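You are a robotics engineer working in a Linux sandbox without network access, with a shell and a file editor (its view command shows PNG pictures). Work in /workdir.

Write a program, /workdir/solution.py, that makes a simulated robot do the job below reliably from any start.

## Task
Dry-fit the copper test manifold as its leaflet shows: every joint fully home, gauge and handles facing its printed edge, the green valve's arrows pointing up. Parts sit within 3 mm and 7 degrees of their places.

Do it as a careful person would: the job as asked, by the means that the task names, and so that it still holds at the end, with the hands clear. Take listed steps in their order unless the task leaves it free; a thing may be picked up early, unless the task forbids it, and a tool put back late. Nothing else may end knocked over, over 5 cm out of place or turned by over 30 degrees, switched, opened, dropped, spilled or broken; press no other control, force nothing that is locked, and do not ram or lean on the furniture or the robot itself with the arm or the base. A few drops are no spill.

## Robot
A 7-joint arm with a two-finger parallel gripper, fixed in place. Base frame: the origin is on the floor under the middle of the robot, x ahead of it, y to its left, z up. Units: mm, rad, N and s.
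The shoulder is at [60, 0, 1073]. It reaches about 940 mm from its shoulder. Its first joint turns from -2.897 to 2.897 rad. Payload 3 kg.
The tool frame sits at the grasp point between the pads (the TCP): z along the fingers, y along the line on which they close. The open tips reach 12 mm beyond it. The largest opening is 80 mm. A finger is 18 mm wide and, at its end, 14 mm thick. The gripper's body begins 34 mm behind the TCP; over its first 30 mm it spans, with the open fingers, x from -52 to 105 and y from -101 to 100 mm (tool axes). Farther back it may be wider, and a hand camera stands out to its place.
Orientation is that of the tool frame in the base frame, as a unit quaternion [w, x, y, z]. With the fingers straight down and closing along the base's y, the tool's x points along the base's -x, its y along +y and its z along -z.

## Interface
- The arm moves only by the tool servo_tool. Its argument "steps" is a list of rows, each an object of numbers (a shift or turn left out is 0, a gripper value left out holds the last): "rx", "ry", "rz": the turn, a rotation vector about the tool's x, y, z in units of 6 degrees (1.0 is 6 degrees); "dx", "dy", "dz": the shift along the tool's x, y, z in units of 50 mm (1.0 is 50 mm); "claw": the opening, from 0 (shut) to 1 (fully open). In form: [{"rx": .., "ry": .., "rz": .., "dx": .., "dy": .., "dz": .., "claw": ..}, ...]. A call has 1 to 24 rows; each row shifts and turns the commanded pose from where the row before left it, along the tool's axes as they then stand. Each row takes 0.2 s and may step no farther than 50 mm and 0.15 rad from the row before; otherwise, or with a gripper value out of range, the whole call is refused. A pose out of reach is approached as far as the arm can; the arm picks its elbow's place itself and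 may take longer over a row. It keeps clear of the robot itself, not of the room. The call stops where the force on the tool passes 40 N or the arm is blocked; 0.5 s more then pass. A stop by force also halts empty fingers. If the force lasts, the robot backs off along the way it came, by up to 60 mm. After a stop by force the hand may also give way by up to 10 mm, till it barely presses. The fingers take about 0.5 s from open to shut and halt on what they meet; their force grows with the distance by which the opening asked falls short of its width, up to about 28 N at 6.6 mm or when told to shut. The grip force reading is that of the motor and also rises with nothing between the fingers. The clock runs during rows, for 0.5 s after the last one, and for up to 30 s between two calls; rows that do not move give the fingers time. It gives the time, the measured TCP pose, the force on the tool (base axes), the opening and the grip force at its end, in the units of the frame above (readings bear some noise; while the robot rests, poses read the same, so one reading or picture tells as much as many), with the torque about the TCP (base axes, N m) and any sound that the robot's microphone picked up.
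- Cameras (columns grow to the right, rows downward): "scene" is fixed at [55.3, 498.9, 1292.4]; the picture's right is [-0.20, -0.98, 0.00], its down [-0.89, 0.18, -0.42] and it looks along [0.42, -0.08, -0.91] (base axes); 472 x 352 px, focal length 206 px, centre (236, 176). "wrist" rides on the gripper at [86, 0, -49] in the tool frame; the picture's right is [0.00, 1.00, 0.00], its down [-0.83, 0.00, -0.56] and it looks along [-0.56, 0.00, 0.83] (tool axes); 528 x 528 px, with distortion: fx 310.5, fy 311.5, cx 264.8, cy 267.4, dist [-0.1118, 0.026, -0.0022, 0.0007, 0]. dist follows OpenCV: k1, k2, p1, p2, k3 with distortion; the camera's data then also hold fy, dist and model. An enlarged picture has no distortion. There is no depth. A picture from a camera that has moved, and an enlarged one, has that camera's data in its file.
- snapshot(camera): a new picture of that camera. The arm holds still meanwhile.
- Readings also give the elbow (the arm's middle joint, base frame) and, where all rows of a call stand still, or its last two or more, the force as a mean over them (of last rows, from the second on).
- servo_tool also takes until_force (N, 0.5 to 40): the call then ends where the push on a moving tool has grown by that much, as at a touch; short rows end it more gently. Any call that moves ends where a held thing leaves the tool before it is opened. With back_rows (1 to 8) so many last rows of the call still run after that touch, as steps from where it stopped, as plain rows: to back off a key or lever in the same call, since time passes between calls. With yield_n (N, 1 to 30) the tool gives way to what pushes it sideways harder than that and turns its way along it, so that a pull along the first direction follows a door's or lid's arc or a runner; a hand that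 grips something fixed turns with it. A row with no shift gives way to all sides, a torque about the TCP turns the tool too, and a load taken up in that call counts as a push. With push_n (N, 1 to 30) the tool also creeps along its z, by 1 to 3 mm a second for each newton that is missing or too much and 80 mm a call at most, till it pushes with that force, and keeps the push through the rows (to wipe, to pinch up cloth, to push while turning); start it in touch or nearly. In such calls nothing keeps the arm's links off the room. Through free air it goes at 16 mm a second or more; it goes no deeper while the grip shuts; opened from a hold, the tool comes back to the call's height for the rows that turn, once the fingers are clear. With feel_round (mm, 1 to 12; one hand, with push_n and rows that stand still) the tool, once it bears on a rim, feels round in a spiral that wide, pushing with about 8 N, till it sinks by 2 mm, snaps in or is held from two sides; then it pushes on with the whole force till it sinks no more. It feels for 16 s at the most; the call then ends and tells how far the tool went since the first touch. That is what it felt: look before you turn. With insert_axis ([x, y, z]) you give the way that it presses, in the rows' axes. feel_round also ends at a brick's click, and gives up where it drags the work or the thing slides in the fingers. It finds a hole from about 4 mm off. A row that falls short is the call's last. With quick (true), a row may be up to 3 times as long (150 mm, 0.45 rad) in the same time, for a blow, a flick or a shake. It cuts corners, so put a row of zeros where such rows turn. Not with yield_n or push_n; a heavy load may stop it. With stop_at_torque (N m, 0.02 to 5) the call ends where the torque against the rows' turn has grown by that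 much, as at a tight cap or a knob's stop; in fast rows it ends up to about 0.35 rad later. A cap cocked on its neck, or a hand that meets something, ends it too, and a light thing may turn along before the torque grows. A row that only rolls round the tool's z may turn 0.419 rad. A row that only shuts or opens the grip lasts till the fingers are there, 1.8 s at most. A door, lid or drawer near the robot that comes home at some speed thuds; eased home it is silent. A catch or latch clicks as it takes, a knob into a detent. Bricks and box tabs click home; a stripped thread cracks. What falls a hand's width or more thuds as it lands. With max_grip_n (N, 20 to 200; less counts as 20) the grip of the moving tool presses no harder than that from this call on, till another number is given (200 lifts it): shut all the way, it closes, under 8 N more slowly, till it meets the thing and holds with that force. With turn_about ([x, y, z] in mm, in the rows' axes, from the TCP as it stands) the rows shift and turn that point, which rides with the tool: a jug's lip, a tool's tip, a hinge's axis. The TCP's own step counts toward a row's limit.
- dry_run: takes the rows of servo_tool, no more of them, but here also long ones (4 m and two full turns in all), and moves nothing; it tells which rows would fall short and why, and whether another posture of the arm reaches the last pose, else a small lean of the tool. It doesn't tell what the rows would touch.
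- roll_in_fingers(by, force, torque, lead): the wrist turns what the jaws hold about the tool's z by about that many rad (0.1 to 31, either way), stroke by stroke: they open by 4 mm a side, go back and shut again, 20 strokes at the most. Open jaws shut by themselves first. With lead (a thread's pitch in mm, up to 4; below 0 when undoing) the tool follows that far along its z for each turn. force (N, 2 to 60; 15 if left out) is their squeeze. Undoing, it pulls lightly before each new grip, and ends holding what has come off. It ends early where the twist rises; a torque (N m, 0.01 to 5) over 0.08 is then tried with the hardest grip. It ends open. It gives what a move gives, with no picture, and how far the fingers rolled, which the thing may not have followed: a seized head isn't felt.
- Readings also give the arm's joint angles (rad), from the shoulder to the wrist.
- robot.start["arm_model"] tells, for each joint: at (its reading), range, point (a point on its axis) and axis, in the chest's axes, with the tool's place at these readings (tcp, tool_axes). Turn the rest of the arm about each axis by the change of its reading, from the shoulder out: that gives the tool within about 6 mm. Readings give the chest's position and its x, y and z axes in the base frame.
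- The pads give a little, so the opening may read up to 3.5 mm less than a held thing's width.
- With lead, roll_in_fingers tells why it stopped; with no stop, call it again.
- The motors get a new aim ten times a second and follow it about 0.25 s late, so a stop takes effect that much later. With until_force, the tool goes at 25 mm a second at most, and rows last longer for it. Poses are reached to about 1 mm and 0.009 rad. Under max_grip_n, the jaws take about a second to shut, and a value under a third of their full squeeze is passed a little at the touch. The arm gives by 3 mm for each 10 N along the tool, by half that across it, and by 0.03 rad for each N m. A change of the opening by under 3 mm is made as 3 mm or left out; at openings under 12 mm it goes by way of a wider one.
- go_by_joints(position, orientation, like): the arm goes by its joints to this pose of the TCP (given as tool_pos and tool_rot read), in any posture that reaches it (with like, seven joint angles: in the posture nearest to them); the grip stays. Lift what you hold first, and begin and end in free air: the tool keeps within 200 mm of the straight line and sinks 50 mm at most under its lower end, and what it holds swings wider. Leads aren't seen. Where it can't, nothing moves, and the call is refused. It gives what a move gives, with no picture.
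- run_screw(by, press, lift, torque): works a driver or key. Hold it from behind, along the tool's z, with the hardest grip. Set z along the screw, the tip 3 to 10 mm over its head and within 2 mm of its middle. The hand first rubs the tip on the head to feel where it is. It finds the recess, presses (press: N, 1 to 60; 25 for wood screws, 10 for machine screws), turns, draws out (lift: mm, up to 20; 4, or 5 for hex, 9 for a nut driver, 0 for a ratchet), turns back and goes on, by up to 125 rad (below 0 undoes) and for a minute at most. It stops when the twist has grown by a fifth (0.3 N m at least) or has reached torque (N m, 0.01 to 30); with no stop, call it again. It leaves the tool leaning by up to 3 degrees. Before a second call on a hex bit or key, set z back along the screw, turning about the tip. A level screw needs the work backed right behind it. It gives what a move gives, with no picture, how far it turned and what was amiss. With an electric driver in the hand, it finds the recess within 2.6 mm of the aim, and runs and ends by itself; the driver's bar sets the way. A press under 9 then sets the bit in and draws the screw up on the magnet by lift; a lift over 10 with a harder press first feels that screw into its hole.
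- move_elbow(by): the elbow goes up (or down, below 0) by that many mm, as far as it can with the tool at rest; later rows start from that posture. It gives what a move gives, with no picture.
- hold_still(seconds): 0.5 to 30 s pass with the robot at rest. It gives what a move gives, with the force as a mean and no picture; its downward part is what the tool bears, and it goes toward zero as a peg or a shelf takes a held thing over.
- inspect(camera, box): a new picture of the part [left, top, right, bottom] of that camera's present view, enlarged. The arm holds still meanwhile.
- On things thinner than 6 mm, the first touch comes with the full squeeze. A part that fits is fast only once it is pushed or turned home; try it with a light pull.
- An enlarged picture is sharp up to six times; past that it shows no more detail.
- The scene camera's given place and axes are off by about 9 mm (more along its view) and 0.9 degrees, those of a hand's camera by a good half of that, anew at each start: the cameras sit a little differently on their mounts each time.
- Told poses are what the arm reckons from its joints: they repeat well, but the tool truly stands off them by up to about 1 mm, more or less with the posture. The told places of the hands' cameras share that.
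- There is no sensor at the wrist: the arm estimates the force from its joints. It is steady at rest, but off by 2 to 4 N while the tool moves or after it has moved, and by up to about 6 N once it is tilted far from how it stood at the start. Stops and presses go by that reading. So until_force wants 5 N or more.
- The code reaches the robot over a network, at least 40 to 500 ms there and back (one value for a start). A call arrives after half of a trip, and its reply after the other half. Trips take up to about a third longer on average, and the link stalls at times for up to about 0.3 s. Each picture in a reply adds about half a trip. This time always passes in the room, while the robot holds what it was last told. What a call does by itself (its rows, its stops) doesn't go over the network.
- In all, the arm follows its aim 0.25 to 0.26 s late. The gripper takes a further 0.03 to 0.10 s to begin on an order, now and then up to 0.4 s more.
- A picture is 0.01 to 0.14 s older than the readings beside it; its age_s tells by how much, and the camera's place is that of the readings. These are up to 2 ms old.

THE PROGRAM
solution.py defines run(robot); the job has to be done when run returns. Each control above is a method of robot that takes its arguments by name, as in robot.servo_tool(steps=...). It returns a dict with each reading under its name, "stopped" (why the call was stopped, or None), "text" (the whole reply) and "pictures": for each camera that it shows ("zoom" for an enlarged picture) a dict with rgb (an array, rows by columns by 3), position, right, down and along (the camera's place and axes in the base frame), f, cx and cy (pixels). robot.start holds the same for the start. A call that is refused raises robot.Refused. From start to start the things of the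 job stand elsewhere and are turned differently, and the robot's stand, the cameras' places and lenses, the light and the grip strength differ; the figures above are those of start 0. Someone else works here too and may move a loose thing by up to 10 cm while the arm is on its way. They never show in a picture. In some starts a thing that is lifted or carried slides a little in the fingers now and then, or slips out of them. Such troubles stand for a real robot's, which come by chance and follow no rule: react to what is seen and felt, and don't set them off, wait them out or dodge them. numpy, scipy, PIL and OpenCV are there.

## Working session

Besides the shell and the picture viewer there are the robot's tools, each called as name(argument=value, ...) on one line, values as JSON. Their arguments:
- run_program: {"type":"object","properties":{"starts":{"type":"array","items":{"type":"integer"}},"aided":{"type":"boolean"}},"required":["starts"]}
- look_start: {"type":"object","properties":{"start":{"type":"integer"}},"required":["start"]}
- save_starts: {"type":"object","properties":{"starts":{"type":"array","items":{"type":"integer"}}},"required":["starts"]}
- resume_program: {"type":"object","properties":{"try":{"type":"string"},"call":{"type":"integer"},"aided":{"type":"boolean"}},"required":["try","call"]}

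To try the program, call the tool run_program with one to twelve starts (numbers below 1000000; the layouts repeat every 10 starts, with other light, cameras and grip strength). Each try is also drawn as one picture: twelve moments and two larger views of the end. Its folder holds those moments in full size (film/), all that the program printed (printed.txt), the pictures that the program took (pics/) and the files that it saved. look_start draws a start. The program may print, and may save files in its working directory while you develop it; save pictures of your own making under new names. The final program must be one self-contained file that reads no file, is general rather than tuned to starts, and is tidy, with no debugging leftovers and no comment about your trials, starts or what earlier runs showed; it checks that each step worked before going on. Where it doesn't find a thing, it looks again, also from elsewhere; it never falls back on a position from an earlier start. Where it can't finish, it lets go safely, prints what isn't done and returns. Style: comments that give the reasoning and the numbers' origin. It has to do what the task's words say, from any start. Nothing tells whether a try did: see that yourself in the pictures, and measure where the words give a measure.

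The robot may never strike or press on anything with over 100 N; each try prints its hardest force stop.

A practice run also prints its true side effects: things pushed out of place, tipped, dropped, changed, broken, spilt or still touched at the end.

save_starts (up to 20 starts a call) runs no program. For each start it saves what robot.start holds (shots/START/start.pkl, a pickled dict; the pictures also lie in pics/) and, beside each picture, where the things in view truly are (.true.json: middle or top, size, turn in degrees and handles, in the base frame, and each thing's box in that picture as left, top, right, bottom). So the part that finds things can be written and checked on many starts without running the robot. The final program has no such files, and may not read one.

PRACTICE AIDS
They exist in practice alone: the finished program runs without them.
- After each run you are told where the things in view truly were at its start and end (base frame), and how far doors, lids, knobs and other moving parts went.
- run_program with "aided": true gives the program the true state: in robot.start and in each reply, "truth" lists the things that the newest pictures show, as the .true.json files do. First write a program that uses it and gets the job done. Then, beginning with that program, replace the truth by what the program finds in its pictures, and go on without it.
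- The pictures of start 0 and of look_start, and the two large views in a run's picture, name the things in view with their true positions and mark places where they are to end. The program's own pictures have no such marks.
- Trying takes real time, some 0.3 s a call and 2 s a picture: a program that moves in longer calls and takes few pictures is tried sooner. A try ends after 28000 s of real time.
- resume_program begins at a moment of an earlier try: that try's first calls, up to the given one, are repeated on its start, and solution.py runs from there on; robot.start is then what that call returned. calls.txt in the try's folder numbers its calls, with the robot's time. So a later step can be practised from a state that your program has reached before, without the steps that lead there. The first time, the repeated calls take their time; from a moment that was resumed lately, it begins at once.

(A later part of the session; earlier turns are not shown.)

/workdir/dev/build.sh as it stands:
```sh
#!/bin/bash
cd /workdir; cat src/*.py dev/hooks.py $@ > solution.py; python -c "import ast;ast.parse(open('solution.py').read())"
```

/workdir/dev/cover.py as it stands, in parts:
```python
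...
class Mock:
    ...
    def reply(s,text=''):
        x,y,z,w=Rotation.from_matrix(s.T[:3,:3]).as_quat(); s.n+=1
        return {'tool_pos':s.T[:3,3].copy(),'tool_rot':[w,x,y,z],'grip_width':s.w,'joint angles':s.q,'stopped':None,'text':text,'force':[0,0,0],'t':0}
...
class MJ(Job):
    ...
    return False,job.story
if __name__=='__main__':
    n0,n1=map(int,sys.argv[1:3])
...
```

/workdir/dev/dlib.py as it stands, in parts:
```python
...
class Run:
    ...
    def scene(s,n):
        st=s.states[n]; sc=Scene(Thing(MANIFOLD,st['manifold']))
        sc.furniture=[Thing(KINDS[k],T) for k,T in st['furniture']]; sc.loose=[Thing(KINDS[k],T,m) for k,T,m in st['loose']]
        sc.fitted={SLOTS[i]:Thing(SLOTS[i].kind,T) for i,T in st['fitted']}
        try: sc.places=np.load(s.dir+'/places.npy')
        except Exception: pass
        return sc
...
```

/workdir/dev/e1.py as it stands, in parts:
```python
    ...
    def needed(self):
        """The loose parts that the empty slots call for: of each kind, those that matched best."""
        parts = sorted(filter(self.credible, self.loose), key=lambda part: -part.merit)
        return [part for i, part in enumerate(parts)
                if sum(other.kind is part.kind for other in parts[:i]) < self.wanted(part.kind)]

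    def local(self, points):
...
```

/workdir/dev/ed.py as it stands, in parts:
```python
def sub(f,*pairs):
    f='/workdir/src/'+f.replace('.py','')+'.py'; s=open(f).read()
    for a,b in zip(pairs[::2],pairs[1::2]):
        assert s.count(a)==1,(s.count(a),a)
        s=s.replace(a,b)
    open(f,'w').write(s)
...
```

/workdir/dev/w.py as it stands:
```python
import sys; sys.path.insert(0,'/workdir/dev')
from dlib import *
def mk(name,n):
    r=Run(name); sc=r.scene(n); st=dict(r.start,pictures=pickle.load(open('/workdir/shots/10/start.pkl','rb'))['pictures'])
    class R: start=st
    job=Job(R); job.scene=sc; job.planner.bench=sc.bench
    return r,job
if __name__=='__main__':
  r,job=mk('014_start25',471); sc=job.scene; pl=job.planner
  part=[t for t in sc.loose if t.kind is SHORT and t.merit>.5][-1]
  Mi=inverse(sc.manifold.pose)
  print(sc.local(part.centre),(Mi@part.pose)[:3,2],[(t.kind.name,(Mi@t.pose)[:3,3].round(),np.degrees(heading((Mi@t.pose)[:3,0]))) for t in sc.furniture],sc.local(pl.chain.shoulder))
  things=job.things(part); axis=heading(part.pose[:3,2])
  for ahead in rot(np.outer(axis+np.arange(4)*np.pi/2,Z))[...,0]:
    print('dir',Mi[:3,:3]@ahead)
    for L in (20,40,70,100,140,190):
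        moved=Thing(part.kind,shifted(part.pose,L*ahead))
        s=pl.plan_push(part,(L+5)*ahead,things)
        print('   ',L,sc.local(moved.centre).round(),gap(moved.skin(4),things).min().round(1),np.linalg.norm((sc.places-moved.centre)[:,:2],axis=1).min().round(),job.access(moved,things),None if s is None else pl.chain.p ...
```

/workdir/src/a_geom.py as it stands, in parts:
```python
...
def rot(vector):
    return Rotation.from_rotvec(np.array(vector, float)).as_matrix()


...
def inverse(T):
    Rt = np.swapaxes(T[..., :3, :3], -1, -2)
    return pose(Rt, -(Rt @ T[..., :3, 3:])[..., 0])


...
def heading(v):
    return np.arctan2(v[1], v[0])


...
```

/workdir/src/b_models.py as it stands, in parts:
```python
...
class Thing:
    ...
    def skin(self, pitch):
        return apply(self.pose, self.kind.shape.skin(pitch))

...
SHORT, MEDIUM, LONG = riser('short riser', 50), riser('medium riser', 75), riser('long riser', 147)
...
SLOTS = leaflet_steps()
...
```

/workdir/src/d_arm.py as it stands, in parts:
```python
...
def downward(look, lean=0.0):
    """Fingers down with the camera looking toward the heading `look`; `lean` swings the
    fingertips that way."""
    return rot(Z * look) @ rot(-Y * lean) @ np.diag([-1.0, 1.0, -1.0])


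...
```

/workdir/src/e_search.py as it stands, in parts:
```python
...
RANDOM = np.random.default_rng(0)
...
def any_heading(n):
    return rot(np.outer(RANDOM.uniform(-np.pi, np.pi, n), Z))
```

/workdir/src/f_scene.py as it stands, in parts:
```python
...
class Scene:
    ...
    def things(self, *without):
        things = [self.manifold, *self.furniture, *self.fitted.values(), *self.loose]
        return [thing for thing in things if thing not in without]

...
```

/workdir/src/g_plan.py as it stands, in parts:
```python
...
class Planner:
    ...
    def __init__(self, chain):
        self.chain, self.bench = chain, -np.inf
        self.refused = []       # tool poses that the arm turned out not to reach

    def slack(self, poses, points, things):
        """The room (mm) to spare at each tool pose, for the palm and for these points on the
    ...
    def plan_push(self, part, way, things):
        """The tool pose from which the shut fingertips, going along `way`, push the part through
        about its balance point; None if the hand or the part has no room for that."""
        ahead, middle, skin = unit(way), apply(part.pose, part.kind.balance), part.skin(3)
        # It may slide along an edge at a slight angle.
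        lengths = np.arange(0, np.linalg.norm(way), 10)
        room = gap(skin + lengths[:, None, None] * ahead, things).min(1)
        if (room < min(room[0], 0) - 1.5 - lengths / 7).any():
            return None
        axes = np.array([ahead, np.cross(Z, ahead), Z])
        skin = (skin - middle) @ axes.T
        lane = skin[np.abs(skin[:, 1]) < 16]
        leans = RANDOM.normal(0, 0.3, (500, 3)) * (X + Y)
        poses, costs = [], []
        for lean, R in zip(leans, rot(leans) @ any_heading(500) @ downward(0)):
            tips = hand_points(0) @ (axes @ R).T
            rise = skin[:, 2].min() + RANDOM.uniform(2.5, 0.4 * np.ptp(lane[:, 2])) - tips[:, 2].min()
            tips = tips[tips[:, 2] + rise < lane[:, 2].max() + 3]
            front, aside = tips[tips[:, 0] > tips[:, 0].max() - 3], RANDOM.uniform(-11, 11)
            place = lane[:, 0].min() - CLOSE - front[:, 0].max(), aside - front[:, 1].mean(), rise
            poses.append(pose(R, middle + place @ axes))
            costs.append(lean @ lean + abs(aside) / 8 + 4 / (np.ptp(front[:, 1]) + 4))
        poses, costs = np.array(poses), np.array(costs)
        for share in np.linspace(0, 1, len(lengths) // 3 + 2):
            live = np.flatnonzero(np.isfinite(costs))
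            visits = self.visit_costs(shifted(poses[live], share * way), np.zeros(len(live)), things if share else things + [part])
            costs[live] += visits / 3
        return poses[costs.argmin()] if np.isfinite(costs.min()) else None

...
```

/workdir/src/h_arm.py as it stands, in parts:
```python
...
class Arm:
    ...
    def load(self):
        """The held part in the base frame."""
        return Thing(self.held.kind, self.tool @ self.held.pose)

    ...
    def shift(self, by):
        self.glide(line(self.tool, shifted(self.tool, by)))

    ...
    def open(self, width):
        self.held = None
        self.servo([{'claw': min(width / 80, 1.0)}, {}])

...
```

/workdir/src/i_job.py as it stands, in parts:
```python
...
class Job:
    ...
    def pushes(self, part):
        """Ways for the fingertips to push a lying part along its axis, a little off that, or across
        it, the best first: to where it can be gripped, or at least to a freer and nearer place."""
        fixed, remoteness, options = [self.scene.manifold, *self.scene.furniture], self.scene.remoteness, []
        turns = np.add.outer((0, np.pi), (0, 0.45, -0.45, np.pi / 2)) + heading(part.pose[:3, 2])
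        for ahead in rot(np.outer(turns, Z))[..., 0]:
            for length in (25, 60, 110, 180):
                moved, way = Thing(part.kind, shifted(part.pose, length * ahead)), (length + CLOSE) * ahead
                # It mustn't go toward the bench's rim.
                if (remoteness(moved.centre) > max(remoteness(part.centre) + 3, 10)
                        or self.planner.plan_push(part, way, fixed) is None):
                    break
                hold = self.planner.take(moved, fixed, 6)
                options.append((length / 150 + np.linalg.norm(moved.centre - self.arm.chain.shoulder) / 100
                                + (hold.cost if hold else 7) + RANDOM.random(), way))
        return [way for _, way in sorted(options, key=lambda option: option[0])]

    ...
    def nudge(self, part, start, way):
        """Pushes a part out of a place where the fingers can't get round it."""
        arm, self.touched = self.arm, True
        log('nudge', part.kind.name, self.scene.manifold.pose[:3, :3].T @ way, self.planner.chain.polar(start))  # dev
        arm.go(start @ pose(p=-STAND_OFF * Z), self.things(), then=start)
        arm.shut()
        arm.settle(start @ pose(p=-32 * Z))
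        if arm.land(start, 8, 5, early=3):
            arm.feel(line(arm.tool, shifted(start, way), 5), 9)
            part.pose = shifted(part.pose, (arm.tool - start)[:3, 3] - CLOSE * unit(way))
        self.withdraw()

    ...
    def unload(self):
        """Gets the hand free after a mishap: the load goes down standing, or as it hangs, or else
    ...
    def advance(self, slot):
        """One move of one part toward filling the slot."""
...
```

```bash
cd /workdir; cat dev/ed.py; cat dev/e1.py | head -30; cat > dev/w4.py <<'E'
from w import *
r,job=mk('014_start25',471); sc=job.scene; pl=job.planner
part=[t for t in sc.loose if t.kind is SHORT and t.merit>.5][-1]
Mi=inverse(sc.manifold.pose)
print(sc.local(part.centre),(Mi@part.pose)[:3,2],[(t.kind.name,(Mi@t.pose)[:3,3].round(),np.degrees(heading((Mi@t.pose)[:3,0]))) for t in sc.furniture],sc.local(pl.chain.shoulder))
print([s.name for s in sc.fitted]); print([(t.kind.name,sc.local(t.centre).round()) for t in sc.needed()])
t=time.time(); ways=job.pushes(part); print(time.time()-t)
for w in ways:
    print((Mi[:3,:3]@w).round(), [pl.plan_push(part,w,job.things(part)) is not None for _ in range(3)],[pl.plan_push(part,w,job.things(*sc.loose,*sc.fitted.values())) is not None for _ in range(3)])
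E
cd dev; export OMP_NUM_THREADS=1 OPENBLAS_NUM_THREADS=1; time python w4.py
```

```text
def sub(f,*pairs):
    f='/workdir/src/'+f.replace('.py','')+'.py'; s=open(f).read()
    for a,b in zip(pairs[::2],pairs[1::2]):
        assert s.count(a)==1,(s.count(a),a)
        s=s.replace(a,b)
    open(f,'w').write(s)
def between(f,a,b,new):
    f='/workdir/src/'+f.replace('.py','')+'.py'; s=open(f).read(); assert s.count(a)==1,(s.count(a),a); i=s.index(a); j=s.index(b,i+1) if b else len(s)
    open(f,'w').write(s[:i]+new+s[j:])
from ed import *
sub('f_scene','''    def local(self, points):
''','''    def remoteness(self, point):
        return np.linalg.norm((self.places - point)[:, :2], axis=1).min()

    def credible(self, part):
        """Off the bench, where tools lie about, a find has to match well before it's touched."""
        return part.merit > 0.58 or self.remoteness(part.centre) < 75

    def needed(self):
        """The loose parts that the empty slots call for: of each kind, those that matched best."""
        parts = sorted(filter(self.credible, self.loose), key=lambda part: -part.merit)
        return [part for i, part in enumerate(parts)
                if sum(other.kind is part.kind for other in parts[:i]) < self.wanted(part.kind)]

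    def local(self, points):
''')
sub('i_job','''SURE = 0.5          # a find that matches worse may be a tool or a picture, and isn't touched
''','''CLEARLY = 0.55      # with so many of its edges met, it's known how a part sits in the hand
''','scene.loose = [part for part in scene.loose if part.merit > SURE]','scene.loose = scene.needed()',
'if any(part.kind is kind and part.merit > SURE for part in found):','if any(part.kind is kind for part in scene.needed()):',
'found = scene.review(views, middle + 70 * Z, (360, 420, 200))','scene.review(views, middle + 70 * Z, (360, 420, 200))',
"round(t.merit, 2)) for t in found])  # dev\n            if any","round(t.merit, 2)) for t in scene.loose])  # dev\n            if any",
'if t.kind is part.kind and t.merit > SURE]','if t.kind is part.kind and scene.credible(t)]',
'''        """Of the loose parts of a kind, one that matched well, is easy to take and near the sockets."""''',
'''        """Of the loose parts of a kind, one that is easy to take and near the sockets."""''',
' + 30 * max(0.65 - part.merit, 0)','','sorted((part for part in self.scene.loose if part.kind is kind), key=rank)','sorted((part for part in self.scene.needed() if part.kind is kind), key=rank)',
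'''        for part in self.scene.loose:
            own''','''        for part in self.scene.needed():
            own''','part is chosen or part.merit < SURE or ','part is chosen or ',
[ 78.08 147.38   7.85] [-0.98 -0.21 -0.01] [('pipe board', array([-288.,  -59.,   -0.]), np.float64(6.795954399639562)), ('fittings board', array([331., -65.,  -0.]), np.float64(5.74499950643192)), ('leaflet', array([-52., 163.,   0.]), np.float64(-1.8642083771419542))] [  61.56 -567.99  343.05]
['the short riser over socket 1', 'the short riser over socket 5', 'the medium riser over socket 2', 'the medium riser over socket 3', 'the long riser over socket 4', 'the ball cock over socket 1', 'the ball cock over socket 5', 'the wheel valve over socket 2', 'the check valve over socket 3', 'the short riser over socket 1', 'the short riser over socket 5', 'the hose tail over socket 2']
[('return bend', array([-460., -210.,   33.])), ('silencer', array([ 170., -220.,   25.])), ('short riser', array([ 78., 147.,   8.])), ('gauge', array([304., 124.,  40.]))]
3.8007612228393555
[29. -7.  0.] [False, False, False] [False, True, False]
real	0m5.903s
user	0m5.462s
sys	0m0.247s
```

```bash
cd /workdir/dev; grep -n "any_heading" ../src/*.py; cat > e1.py <<'E'
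from ed import *
sub('g_plan','''        leans = RANDOM.normal(0, 0.3, (500, 3)) * (X + Y)
        poses, costs = [], []
        for lean, R in zip(leans, rot(leans) @ any_heading(500) @ downward(0)):
''','''        # The same poses are tried each time, so that answers for different things can be compared.
        dice = np.random.default_rng(self.pushes_made)
        leans, headings = dice.normal(0, 0.35, (1500, 3)) * (X + Y), np.outer(dice.uniform(-np.pi, np.pi, 1500), Z)
        poses, costs = [], []
        for lean, R in zip(leans, rot(leans) @ rot(headings) @ downward(0)):
''','rise = skin[:, 2].min() + RANDOM.uniform','rise = skin[:, 2].min() + dice.uniform','], RANDOM.uniform(-11, 11)','], dice.uniform(-11, 11)',
'''turned out not to reach
''','''turned out not to reach
        self.pushes_made = 0
''')
sub('i_job','''                                + (hold.cost if hold else 7) + RANDOM.random(), way))''','''                                + (hold.cost if hold else 7), way))''',
'''        arm, self.touched = self.arm, True
''','''        arm, self.touched = self.arm, True
        self.planner.pushes_made += 1
''')
E
python e1.py; export OMP_NUM_THREADS=1 OPENBLAS_NUM_THREADS=1; time python w4.py; grep -n "^LEAFLET" -B12 -A6 ../src/b_models.py; grep -n "^PALM" -A14 ../src/*.py | head -40
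```

```text
../src/e_search.py:206:def any_heading(n):
../src/f_scene.py:21:    guesses = guesses_at(MANIFOLD, COPPER, seeds, any_heading(12000))
../src/f_scene.py:123:    turns = np.eye(3) if kind is BEND else any_heading(500)
../src/f_scene.py:249:            turns = np.vstack([any_heading(300) @ kind.standing, any_heading(300) @ level,
../src/g_plan.py:228:        for lean, R in zip(leans, rot(leans) @ any_heading(500) @ downward(0)):
[ 78.08 147.38   7.85] [-0.98 -0.21 -0.01] [('pipe board', array([-288.,  -59.,   -0.]), np.float64(6.795954399639562)), ('fittings board', array([331., -65.,  -0.]), np.float64(5.74499950643192)), ('leaflet', array([-52., 163.,   0.]), np.float64(-1.8642083771419542))] [  61.56 -567.99  343.05]
['the short riser over socket 1', 'the short riser over socket 5', 'the medium riser over socket 2', 'the medium riser over socket 3', 'the long riser over socket 4', 'the ball cock over socket 1', 'the ball cock over socket 5', 'the wheel valve over socket 2', 'the check valve over socket 3', 'the short riser over socket 1', 'the short riser over socket 5', 'the hose tail over socket 2']
[('return bend', array([-460., -210.,   33.])), ('silencer', array([ 170., -220.,   25.])), ('short riser', array([ 78., 147.,   8.])), ('gauge', array([304., 124.,  40.]))]
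8.758135080337524
[-64. -13.   0.] [False, False, False] [True, True, True]
[-29.  -6.   0.] [False, False, False] [True, True, True]
[29. -7.  0.] [False, False, False] [True, True, True]
169-
170-
171-def pegs(*places):
172-    return [round_z(18, 34, 7, TAN, x, y, rims=[(1, 7)]) for x, y in places]
173-
174-
175-PIPE_BOARD = Kind('pipe board', [Box((-82.5, -125, 0), (82.5, 125, 18), WOOD)] + pegs((-37.5, -90), (37.5, -90))
176-                  + [round_z(18, 33.5, 12, BLACK, x, y, rims=[(1, 12)], bore=8.5)
177-                     for x in (-55, 0, 55) for y in (-25, 35, 95)], WOOD)
178-FITTINGS_BOARD = Kind('fittings board', [Box((-85, -135, 0), (85, 135, 18), WOOD)] + pegs(
179-    (-39.5, 99), (45, 100), (-44, 30.5), (41, 35), (-45, -84), (40, -94.5)), WOOD)
180-# An A3 sheet that leans back by 30 degrees.
181:LEAFLET = Kind('leaflet', [Box((-210, 0, 5), (210, 3, 303), PAPER, pose(rot(-X * np.pi / 6)))], PAPER)
182-PARTS = (SHORT, MEDIUM, LONG, COCK, WHEEL, CHECK, TAIL, SILENCER, GAUGE, BEND)
183-
184-
185-class Slot:
186-    """A place in the assembly. It stands on other slots, or on a socket given by its number."""
187-
../src/b_models.py:219:PALM = [Box((-22, -103, -55), (22, 110, -34), ANY), Box((-32, -103, -105), (32, 110, -55), ANY),
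../src/b_models.py-220-        Box((-52, -26, -100), (-30, 26, -42), ANY), Box((68, -19, -76), (106, 19, -34), ANY),
../src/b_models.py-221-        Box((20, -9, -105), (80, 9, -55), ANY), round_z(-210, -105, 46, ANY),
../src/b_models.py-222-        Box((-30, -90, -170), (30, 0, -105), ANY)]
--
../src/g_plan.py:5:PALM_SHAPE = Shape(PALM)
../src/g_plan.py:6:PALM_POINTS = PALM_SHAPE.skin(11)
../src/g_plan.py-7-FINGER_POINTS = Shape(fingers(2)).skin(4.5)
../src/g_plan.py-8-PLAY = 13.0         # how much wider than a part the fingers open to go round it
../src/g_plan.py-9-LIFT = 46.0         # a part goes straight up and down by so much, out of a cup or onto a joint
../src/g_plan.py-10-CLOSE = 5.0         # a push begins so far from the part
../src/g_plan.py-11-STAND_OFF = 70.0    # from so far back along the fingers, the hand camera looks straight at a part
../src/g_plan.py-12-
../src/g_plan.py-13-
../src/g_plan.py-14-def hand_points(opening):
../src/g_plan.py-15-    """Points on the fingers at one opening or several."""
../src/g_plan.py-16-    return FINGER_POINTS + np.multiply.outer(np.asarray(opening) / 2 - 1, np.sign(FINGER_POINTS[:, 1:2]) * Y)
../src/g_plan.py-17-
../src/g_plan.py-18-
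../src/g_plan.py-19-def opening_for(width, skew):
../src/g_plan.py-20-    """How far the fingers (18 mm wide) open for a part that lies askew between them."""
real	0m21.869s
user	0m19.388s
sys	0m2.345s
```

```bash
cd /workdir/dev; cat > w5.py <<'E'
from cover import *
import w
def mock(name,n):
    r=Run(name); sc=r.scene(n); st=dict(r.start,pictures=pickle.load(open('/workdir/shots/10/start.pkl','rb'))['pictures'])
    rb=Mock(st); job=MJ(rb); job.rb=rb; arm=job.arm; arm.picture=lambda *a:None
    job.scene=sc; job.planner.bench=sc.bench; arm.ceiling=sc.bench+340; arm.now=rb.reply(); arm.shift(Z*60); job.story=[]
    sc.sound=set(sc.fitted); return job
if __name__=='__main__':
    job=mock(sys.argv[1],int(sys.argv[2])); sc=job.scene
    for k in range(40):
        s=next((s for s in SLOTS if s not in sc.fitted),None)
        if not s: break
        t=time.time()
        try:
            if job.arm.held: job.unload()
            else: job.advance(s)
        except (Mishap,Lost) as e: job.story.append('!'+str(e))
        print(s.name,job.story[-1],round(time.time()-t),flush=True)
E
export OMP_NUM_THREADS=1 OPENBLAS_NUM_THREADS=1; timeout 550 python w5.py 014_start25 471
```

```text
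the short riser over socket 3 ahose0.6/22/2-0 24
the hose tail over socket 2 ashor0.2/16/10-11 23
the short riser over socket 5 achec0.3/26/0-0 25
the check valve over socket 3 aball0.6/21/1-0 24
the ball cock over socket 5 along0.0/16/0-0 23
the long riser over socket 4 N[-59. -12.] 12
the long riser over socket 4 awhee0.8/21/2-3 14
the long riser over socket 4 ashor5.1/50/11-34 7
the long riser over socket 4 Flong0.0/16/0-0 2
the ball cock over socket 5 Fball0.7/21/0-0 2
the wheel valve over socket 2 Fwhee0.7/21/3-0 2
the check valve over socket 3 Fchec0.3/26/11-11 2
the short riser over socket 5 Fshor0.2/16/0-0 2
the hose tail over socket 2 Fhose0.6/22/0-0 2
the short riser over socket 3 ashor4.9/50/34-11 7
the short riser over socket 3 Fshor4.1/16/45-45 1
the silencer over socket 5 Fsile0.9/24/11-11 1
the gauge over socket 1 Fgaug0.0/22/1-0 1
the return bend over socket 3 and 4 Fretu0.1/16/0-0 2
```

```bash
cd /workdir; cat dev/mkresume.py; python dev/mkresume.py 014_start25 465
```

```text
# usage: mkresume.py RUN N : builds solution.py to go on after call N of that run
import sys,base64,os; sys.path.insert(0,'/workdir/dev')
from dlib import *
r=Run(sys.argv[1]); n=int(sys.argv[2]); st=r.states[n+1]
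lens={k:v for k,v in json.load(open(r.dir+'/pics/000_wrist.json')).items()} if os.path.exists(r.dir+'/pics/000_wrist.json') else None
sc=r.scene(n+1); x,y=np.meshgrid(np.arange(-600,421,10),np.arange(100,260,10)); pl=np.vstack([sc.places,apply(sc.manifold.pose,np.dstack([x,y,0*x]).reshape(-1,3))])
blob=base64.b64encode(pickle.dumps((st,r.start,lens,pl.astype(np.float32)))).decode()
open('/tmp/resume.py','w').write(f'''
import base64 as _b
_st,_start,_lens,_pl=_pk.loads(_b.b64decode("{blob}"))
_K={{k.name:k for k in PARTS+(MANIFOLD,PIPE_BOARD,FITTINGS_BOARD,LEAFLET)}}
_run=run
class _R:
    def __init__(s,robot): s._r=robot; s.Refused=robot.Refused; _lens['rgb']=np.zeros((528,528,3),np.uint8); s.start=dict(_start,pictures=dict(wrist=_lens)); s.now=robot.start
    def __getattr__(s,n): return getattr(s._r,n)
def _bearings(job):
    arm=job.arm; arm.now=arm.robot._r.now; arm.camera.error=_st['error']; arm.camera.cast=_st['cast']; arm.camera.in_tool=_st['in_tool']
    sc=job.scene=Scene(Thing(MANIFOLD,_st['manifold'])); sc.places=_pl.astype(float); np.save('places.npy',sc.places)
    sc.furniture=[Thing(_K[k],T) for k,T in _st['furniture']]; sc.loose=[Thing(_K[k],T,m) for k,T,m in _st['loose']]
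    sc.fitted={{SLOTS[i]:Thing(SLOTS[i].kind,T) for i,T in _st['fitted']}}; sc.sound=set(sc.fitted)
    if _st['held']: arm.held=Thing(_K[_st['held'][0]],_st['held'][1])
    job.planner.bench, arm.ceiling = sc.bench, sc.bench + 340
Job.get_bearings=_bearings
def run(robot): _run(_R(robot))
''')
os.system('bash /workdir/dev/build.sh /tmp/resume.py')
```

resume_program(try="014_start25", call=465, aided=true)

```text
start 25: the program ran to its end; ended at 1406 s after 168 calls; force stops 0; side effects: none; picture: runs/018_start25/film.png
truly, at the start (base frame, mm): short copper riser middle [115.0, 431.0, 755.0], turned 151.0 degrees; blue ball cock middle [602.0, 275.0, 778.0], turned -134.0 degrees; short copper riser middle [388.0, 598.0, 755.0], turned 110.0 degrees; manifold gauge middle [720.0, 318.0, 770.0], turned 11.0 degrees; medium copper riser middle [274.0, 648.0, 785.0], turned -38.0 degrees; wheel valve middle [395.0, 295.0, 757.0], turned 106.0 degrees; hose tail middle [243.0, 795.0, 755.0], turned 21.0 degrees; medium copper riser middle [231.0, 682.0, 785.0], turned -38.0 degrees; check valve middle [484.0, 262.0, 759.0], turned 81.0 degrees; short copper riser middle [105.0, 702.0, 738.0], turned -129.0 degrees; return bend middle [355.0, 472.0, 782.0], turned -55.0 degrees; long copper riser middle [188.0, 716.0, 821.0], turned -38.0 degrees; short copper riser middle [257.0, 334.0, 755.0], turned 136.0 degrees; blue ball cock middle [296.0, 261.0, 760.0], turned 27.0 degrees; short copper riser middle [298.0, 394.0, 755.0], turned -158.0 degrees; air silencer middle [550.0, 314.0, 774.0], turned -137.0 degrees
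truly, at the end (base frame, mm): blue ball cock middle [304.0, 545.0, 834.0], turned -47.0 degrees; short copper riser middle [311.0, 551.0, 797.0], turned -176.0 degrees; manifold gauge middle [720.0, 318.0, 770.0], turned 11.0 degrees; medium copper riser middle [364.0, 499.0, 809.0], turned -64.0 degrees; wheel valve middle [345.0, 624.0, 752.0], turned 20.0 degrees; hose tail middle [-133.0, 697.0, 755.0], turned 54.0 degrees; medium copper riser middle [417.0, 445.0, 809.0], turned -84.0 degrees; check valve middle [241.0, 396.0, 759.0], turned -1.0 degrees; return bend middle [-56.0, 621.0, 763.0], turned 45.0 degrees; long copper riser middle [36.0, 741.0, 803.0], turned 6.0 degrees; short copper riser middle [347.0, 302.0, 755.0], turned 115.0 degrees; blue ball cock middle [431.0, 247.0, 760.0], turned -90.0 degrees; short copper riser middle [523.0, 339.0, 797.0], turned -129.0 degrees; air silencer middle [382.0, 169.0, 755.0], turned 36.0 degrees; pegged parts board middle [-148.0, 898.0, 745.0], turned -45.0 degrees; pipe board middle [172.0, 608.0, 747.0], turned -38.0 degrees
168 MISHAP the arm fell short of a pose
168 MISHAP the short riser is not where it was seen
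168 MISHAP the long riser is not where it was seen
Stopped, since no long riser can be found.
Stopped, since no clear way was found for the hand.
Not done: the long riser over socket 4, the ball cock over socket 5, the wheel valve over socket 2, the check valve over socket 3, the short riser over socket 5, the hose tail over socket 2, the short riser over socket 3, the silencer over socket 5, the gauge over socket 1, the return bend over socket 3 and 4.
fitted 7 calls 168 real 584 cpu 418
```

```bash
cd /workdir; grep -v -E "verify|joint|touch|^\[[0-9]+ [0-9]+s\]     " runs/018_start25/log.txt | cut -c1-230 | tail -70
```

```text
[168 563s] view no clear way was found for the hand
[168 563s] view no clear way was found for the hand
[168 564s] view no clear way was found for the hand
[168 564s] view no clear way was found for the hand
[168 564s] view no clear way was found for the hand
[168 564s] view no clear way was found for the hand
[168 565s] view no clear way was found for the hand
[168 565s] view no clear way was found for the hand
[168 565s] view no clear way was found for the hand
[168 566s] view no clear way was found for the hand
[168 566s] view no clear way was found for the hand
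[168 566s] view no clear way was found for the hand
[168 567s] view no clear way was found for the hand
[168 567s] view no clear way was found for the hand
[168 567s] view no clear way was found for the hand
[168 567s] view no clear way was found for the hand
[168 568s] view no clear way was found for the hand
[168 568s] view no clear way was found for the hand
[168 568s] view no clear way was found for the hand
[168 569s] view no clear way was found for the hand
[168 569s] view no clear way was found for the hand
[168 569s] view no clear way was found for the hand
[168 569s] view no clear way was found for the hand
[168 570s] search_all 400 -170 ((return bend [-460. -210.   33.] 1.00) (silencer [ 170. -220.   25.] 1.00) (short riser [  50. -151.   25.] 1.00) (check valve [ -90. -160.   29.] 1.00) (ball cock [ 150. -130.   30.] 1.00) (hose ta
[168 570s] view no clear way was found for the hand
[168 570s] view no clear way was found for the hand
[168 571s] view no clear way was found for the hand
[168 571s] view no clear way was found for the hand
[168 571s] view no clear way was found for the hand
[168 572s] view no clear way was found for the hand
[168 572s] view no clear way was found for the hand
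[168 573s] view no clear way was found for the hand
[168 573s] view no clear way was found for the hand
[168 573s] view no clear way was found for the hand
[168 574s] view no clear way was found for the hand
[168 574s] view no clear way was found for the hand
[168 575s] view no clear way was found for the hand
[168 575s] view no clear way was found for the hand
[168 575s] view no clear way was found for the hand
[168 576s] view no clear way was found for the hand
[168 576s] view no clear way was found for the hand
[168 576s] view no clear way was found for the hand
[168 576s] view no clear way was found for the hand
[168 577s] view no clear way was found for the hand
[168 577s] view no clear way was found for the hand
[168 577s] view no clear way was found for the hand
[168 578s] view no clear way was found for the hand
[168 578s] view no clear way was found for the hand
[168 578s] view no clear way was found for the hand
[168 578s] view no clear way was found for the hand
[168 579s] view no clear way was found for the hand
[168 579s] view no clear way was found for the hand
[168 579s] view no clear way was found for the hand
[168 580s] view no clear way was found for the hand
[168 580s] view no clear way was found for the hand
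[168 580s] view no clear way was found for the hand
[168 581s] view no clear way was found for the hand
[168 581s] view no clear way was found for the hand
[168 581s] view no clear way was found for the hand
[168 581s] view no clear way was found for the hand
[168 582s] view no clear way was found for the hand
[168 582s] view no clear way was found for the hand
[168 582s] view no clear way was found for the hand
[168 583s] view no clear way was found for the hand
[168 583s] view no clear way was found for the hand
[168 583s] view no clear way was found for the hand
[168 583s] view no clear way was found for the hand
[168 584s] view no clear way was found for the hand
[168 584s] view no clear way was found for the hand
[168 584s] search_all 560 0 ((return bend [-460. -210.   33.] 1.00) (silencer [ 170. -220.   25.] 1.00) (short riser [  50. -151.   25.] 1.00) (check valve [ -90. -160.   29.] 1.00) (ball cock [ 150. -130.   30.] 1.00) (hose tail 
```

View /workdir/runs/018_start25/film.png

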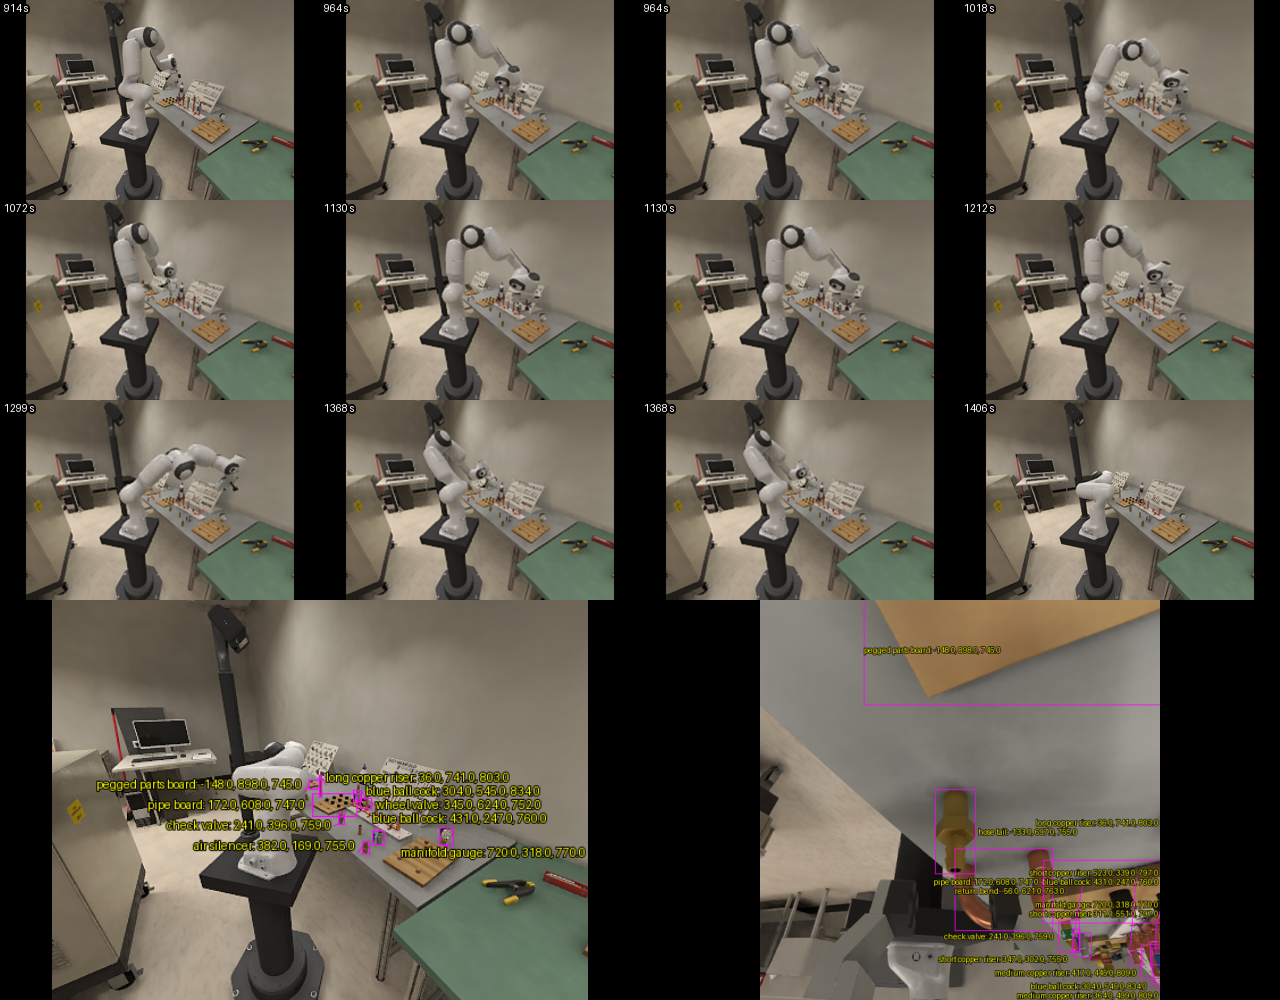

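```bash
cd /workdir; grep -v -E "verify|joint|touch|^\[[0-9]+ [0-9]+s\]     |view no clear|search_all|=====|pick|grip|put" runs/018_start25/log.txt | cut -c1-200 | tail -40; tail -12 runs/018_start25/calls.txt | cut -c1-200; cat src/h_arm.py
```

```text
[7 10s] examine short riser [ 78. 148.   8.] ((short riser [ 77. 147.   8.] 0.78 (((short 621 0.85)) 2.00 0.91) T:[-0.6  0.4  0. ] yaw - tilt 90/90))
[7 46s] aside short riser the short riser over socket 5
[11 56s]    options (303.23 327.87) (0.83 0.85)
[11 57s] move False 0.26 16.00 0 [ 9. -0. 43.] lean (10 11)
[23 67s] load [-1.4  -0.09 -0.2 ] [ 0.   -0.31 -0.  ] 0.97 0.97
[35 77s]    options (537.79 541.23) (0.80 0.80)
[39 85s] examine short riser [ 77. 147.   8.] ((short riser [ 78. 147.   8.] 0.84 (((short 592 0.85)) 2.00 0.88) T:[-0.8  0.9 -0.1] yaw - tilt 90/90))
[39 122s] aside check valve the check valve over socket 3
[43 132s]    options (785.78 841.04) (0.87 0.87)
[43 132s] arrows [11 26 25 25 25 25 25 25 25 25 25 25 25 25 41 58 57 54 51 47 43 40 36 32 29 25 21 17 14  9  5  1  0] 485.91
[43 132s] move False 0.35 26.00 0 [-0. -0. 34.] lean (0 0)
[54 141s] load [ 0.46 -0.01 -0.75] [ 0.22 -0.39 -0.  ] 0.93 0.93
[63 147s]    options (510.71 543.73) (0.82 0.83)
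[67 154s] examine short riser [ 78. 147.   8.] ((short riser [ 78. 147.   8.] 0.84 (((short 614 0.84)) 2.00 0.86) T:[-1.1  0.6 -0.1] yaw - tilt 90/90))
[67 192s] aside ball cock the ball cock over socket 5
[71 201s]    options (548.25 549.14) (0.77 0.77)
[71 201s] move False 0.56 21.00 0 [ 0. -0. 55.] lean (2 0)
[83 210s] load [-0.41 -0.08 -0.9 ] [-0.25 -0.35 -0.1 ] 0.85 0.85
[92 218s]    options (286.92 306.89) (0.83 0.84)
[99 226s] examine short riser [ 78. 147.   8.] ((short riser [ 78. 147.   8.] 0.80 (((short 596 0.82)) 2.00 0.92) T:[-0.8  0.5 -0.1] yaw - tilt 90/90))
[99 263s] aside long riser the long riser over socket 4
[103 273s]    options (1696.86 1863.26) (0.88 0.88)
[103 273s] move False 0.00 16.00 0 [ -0.  -0. 129.] lean (0 0)
[115 286s] load [-1.06  0.73 -0.13] [ 0.42 -0.03  0.  ] 0.96 0.96
[130 300s] examine short riser [ 78. 147.   8.] ((short riser [ 77. 147.   8.] 0.79 (((short 624 0.84)) 2.00 0.91) T:[-0.8  0.3  0.2] yaw - tilt 90/90))
[130 324s] nudge short riser [-63.55 -13.64   0.  ] [  0.69 715.47 750.16   0.23  -0.24  -0.39]
[145 346s] examine short riser [ 18. 134.   8.] ((short riser [ 51. 154.   8.] 0.87 (((short 679 0.89)) 2.00 0.94) T:[-0.1 -0.1  0.2] yaw - tilt 90/90))
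[145 382s] aside hose tail the hose tail over socket 2
[149 391s]    options (158.36 137.02) (0.68 0.62)
[149 392s] move False 0.52 22.00 0 [-0. -0. 30.] lean (0 0)
[164 407s] load [-1.87  0.12 -0.33] [ 0.67 17.06 -0.1 ] 0.70 0.89
[168 410s]   reply None 
[168 410s] MISHAP the arm fell short of a pose
[168 415s] examine short riser [ 51. 154.   8.] ()
[168 429s] search_near ()
[168 429s] MISHAP the short riser is not where it was seen
[168 443s] examine long riser [-480.  -60.   74.] ()
[168 448s] search_near ()
[168 448s] MISHAP the long riser is not where it was seen
622 1381.9 s servo_tool
623 1383.0 s servo_tool
624 1388.7 s servo_tool
625 1394.2 s servo_tool
626 1395.3 s servo_tool
627 1397.2 s servo_tool
628 1398.2 s servo_tool
629 1398.4 s inspect
630 1400.7 s servo_tool
631 1403.2 s servo_tool
632 1404.3 s servo_tool
633 1406.4 s servo_tool


# ----------------------------------------------------------------------------- moving

class Mishap(Exception):
    """A step went otherwise than planned; the job looks afresh and tries again."""


class Dropped(Mishap):
    """The fingers are empty when they shouldn't be."""


class Arm:
    """The robot's calls, with a check of each reply."""

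    def __init__(self, robot):
        self.robot, self.now = robot, robot.start
        self.chain = Chain(robot.start)
        self.planner = Planner(self.chain)
        self.lens = robot.start['pictures']['wrist']
        self.camera = Camera(inverse(self.tool) @ told_pose(self.lens))
        self.held = None    # the part between the fingers, posed in the tool's frame
        self.ceiling = self.chain.shoulder[2]       # a height at which the hand clears everything

    @property
    def tool(self):
        w, x, y, z = self.now['tool_rot']
        return pose(Rotation.from_quat([x, y, z, w]).as_matrix(), self.now['tool_pos'])

    @property
    def opening(self):
        return self.now['grip_width']

    @property
    def loose_opening(self):
        """The opening that frees what the fingers are shut on."""
        return min(self.opening + PLAY, 80)

    @property
    def load(self):
        """The held part in the base frame."""
        return Thing(self.held.kind, self.tool @ self.held.pose)

    def call(self, control, **arguments):
        before = self.opening
        try:
            self.now = control(**arguments)
        except self.robot.Refused as refusal:
            raise Mishap(f'the robot refused a move ({refusal})') from None
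        trace(self, arguments)  # dev
        if self.held and (self.opening < min(before - 7, 6) or 'left the tool' in self.now['text']):
            raise Dropped(f'the {self.held.kind.name} slipped out of the fingers')

    def servo(self, rows, **options):
        self.call(self.robot.servo_tool, steps=rows, **options)

    def feel(self, path, force):
        """Goes along a path till the push has grown by the force; True if it has."""
        rows = rows_along(path)
        for first in range(0, len(rows), 24):
            self.servo(rows[first:first + 24], **({'until_force': force} if force else {}))
            if self.now['stopped']:
                return True
            if 'out of reach' in self.now['text']:
                self.planner.refused.append(path[-1])
                raise Mishap('the arm fell short of a pose')
        return False

    def land(self, goal, force, pitch, early):
        """Goes to a pose by touch; True if it got to within `early` of it. The force reading jumps
        by a few newtons as the arm starts, so a stop before that has to come twice to count."""
        for _ in range(2):
            self.feel(line(self.tool, goal, pitch), force)
            if np.linalg.norm((self.tool - goal)[:3, 3]) < early:
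                return True
            log('  early', (self.tool - goal)[:3, 3], self.now['force'], self.now['stopped'])  # dev
        return False

    def glide(self, path):
        """Goes along a path that should be free."""
        if self.feel(path, None):
            raise Mishap(f"the arm was stopped on its way ({self.now['stopped']})")

    def shift(self, by):
        self.glide(line(self.tool, shifted(self.tool, by)))

    def settle(self, goal):
        """Takes out what is left between the tool and a pose close by."""
        self.glide(line(self.tool, goal, 12))

    def open(self, width):
        self.held = None
        self.servo([{'claw': min(width / 80, 1.0)}, {}])

    def shut(self):
        self.servo([{'claw': 0.0}, {}, {}, {}])

    def outline(self):
        """Points on the fingers and on what they hold."""
        points = hand_points(self.opening)
        return points if self.held is None else np.vstack([points, self.held.skin(5)])

    @property
    def headroom(self):
        """The height at which the hand and its load clear everything."""
        return self.ceiling + (self.held.kind.height if self.held else 0)

    def go(self, goal, things, then=None):
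        """Takes the tool to a goal by the lowest clear way, in a posture from which it can go on
        to the pose `then`. Rows let the elbow drift toward the joints' ends; where that would
        cramp the arm, it goes high over everything by its joints, into a fresh posture."""
        planner, start, now = self.planner, self.tool, self.now['joint angles']
        then, points = goal if then is None else then, self.outline()
        (fresh,), (ease,) = self.chain.postures(then[None])
        cramped = []
        for legs, posture in planner.routes(now, start, goal, then, points, things, self.headroom):
            if self.chain.ease(posture) > min(ease[0] - 0.1, 0.08 if self.held else 0.22):
                return self.travel(legs)
            cramped.append((self.chain.ease(posture), legs))
        # The way down is found backward from a good posture at its end, so it leads to that.
        up = planner.way_up(now, start, points, things, self.headroom)
        for posture in fresh[ease > -1] if up else ():
            before = self.chain.follow(posture, line(then, goal))
            if before is not None and (down := planner.way_up(before[-1], goal, points, things, self.headroom)):
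                self.travel(up[0])
                self.swing(down[0][-1][-1], down[1])
                return self.travel(backward(down[0]))
        if cramped:
            return self.travel(max(cramped, key=lambda route: route[0])[1])
        planner.refused.append(then)
        raise Mishap('no clear way was found for the hand')

    def rise(self, things):
        """Takes the hand up over everything."""
        up = self.planner.way_up(self.now['joint angles'], self.tool, self.outline(), things, self.headroom)
        if up is None:
            raise Mishap('no clear way was found for the hand')
        self.travel(up[0])

    def swing(self, goal, posture):
        """Goes to a pose high up by the joints."""
        x, y, z, w = Rotation.from_matrix(goal[:3, :3]).as_quat().tolist()
        self.call(self.robot.go_by_joints, position=goal[:3, 3].tolist(), orientation=[w, x, y, z], like=posture.tolist())

    def travel(self, legs):
        """One call for each leg, since the arm cuts the corners within a call."""
        for leg in legs:
            if np.abs(leg[-1] - self.tool)[:3].dot([100, 100, 100, 1]).max() > 1.5:
                self.glide(np.concatenate([self.tool[None], leg[1:]]))

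    def picture(self, point=None, radius=None):
        """The hand camera's whole view, or the part of it within a radius of a point."""
        if point is None:
            return self.camera.take(self.robot.snapshot(camera='wrist')['pictures']['wrist'], self.opening)
        return self.picture_of(point[None], radius)

    def picture_of(self, points, margin):
        """An enlarged picture that shows these points, with a margin (mm) round each."""
        local = apply(inverse(self.tool @ self.camera.in_tool @ self.camera.error), points)
        size, scale = len(self.lens['rgb']), self.lens['f'] / np.maximum(local[:, 2:], 40)
        low, high = (np.clip((self.lens['cx'], self.lens['cy']) + edge((local[:, :2] + side * margin) * scale, 0), 0, size)
                     for edge, side in ((np.min, -1), (np.max, 1)))
        half = max((high - low).max() / 2, size / 12)     # it's sharp up to six times
        middle = np.clip((low + high) / 2, half, size - half)
        box = [int(round(edge)) for edge in (*(middle - half), *(middle + half))]
        return self.camera.take(self.robot.inspect(camera='wrist', box=box)['pictures']['zoom'], self.opening)
```

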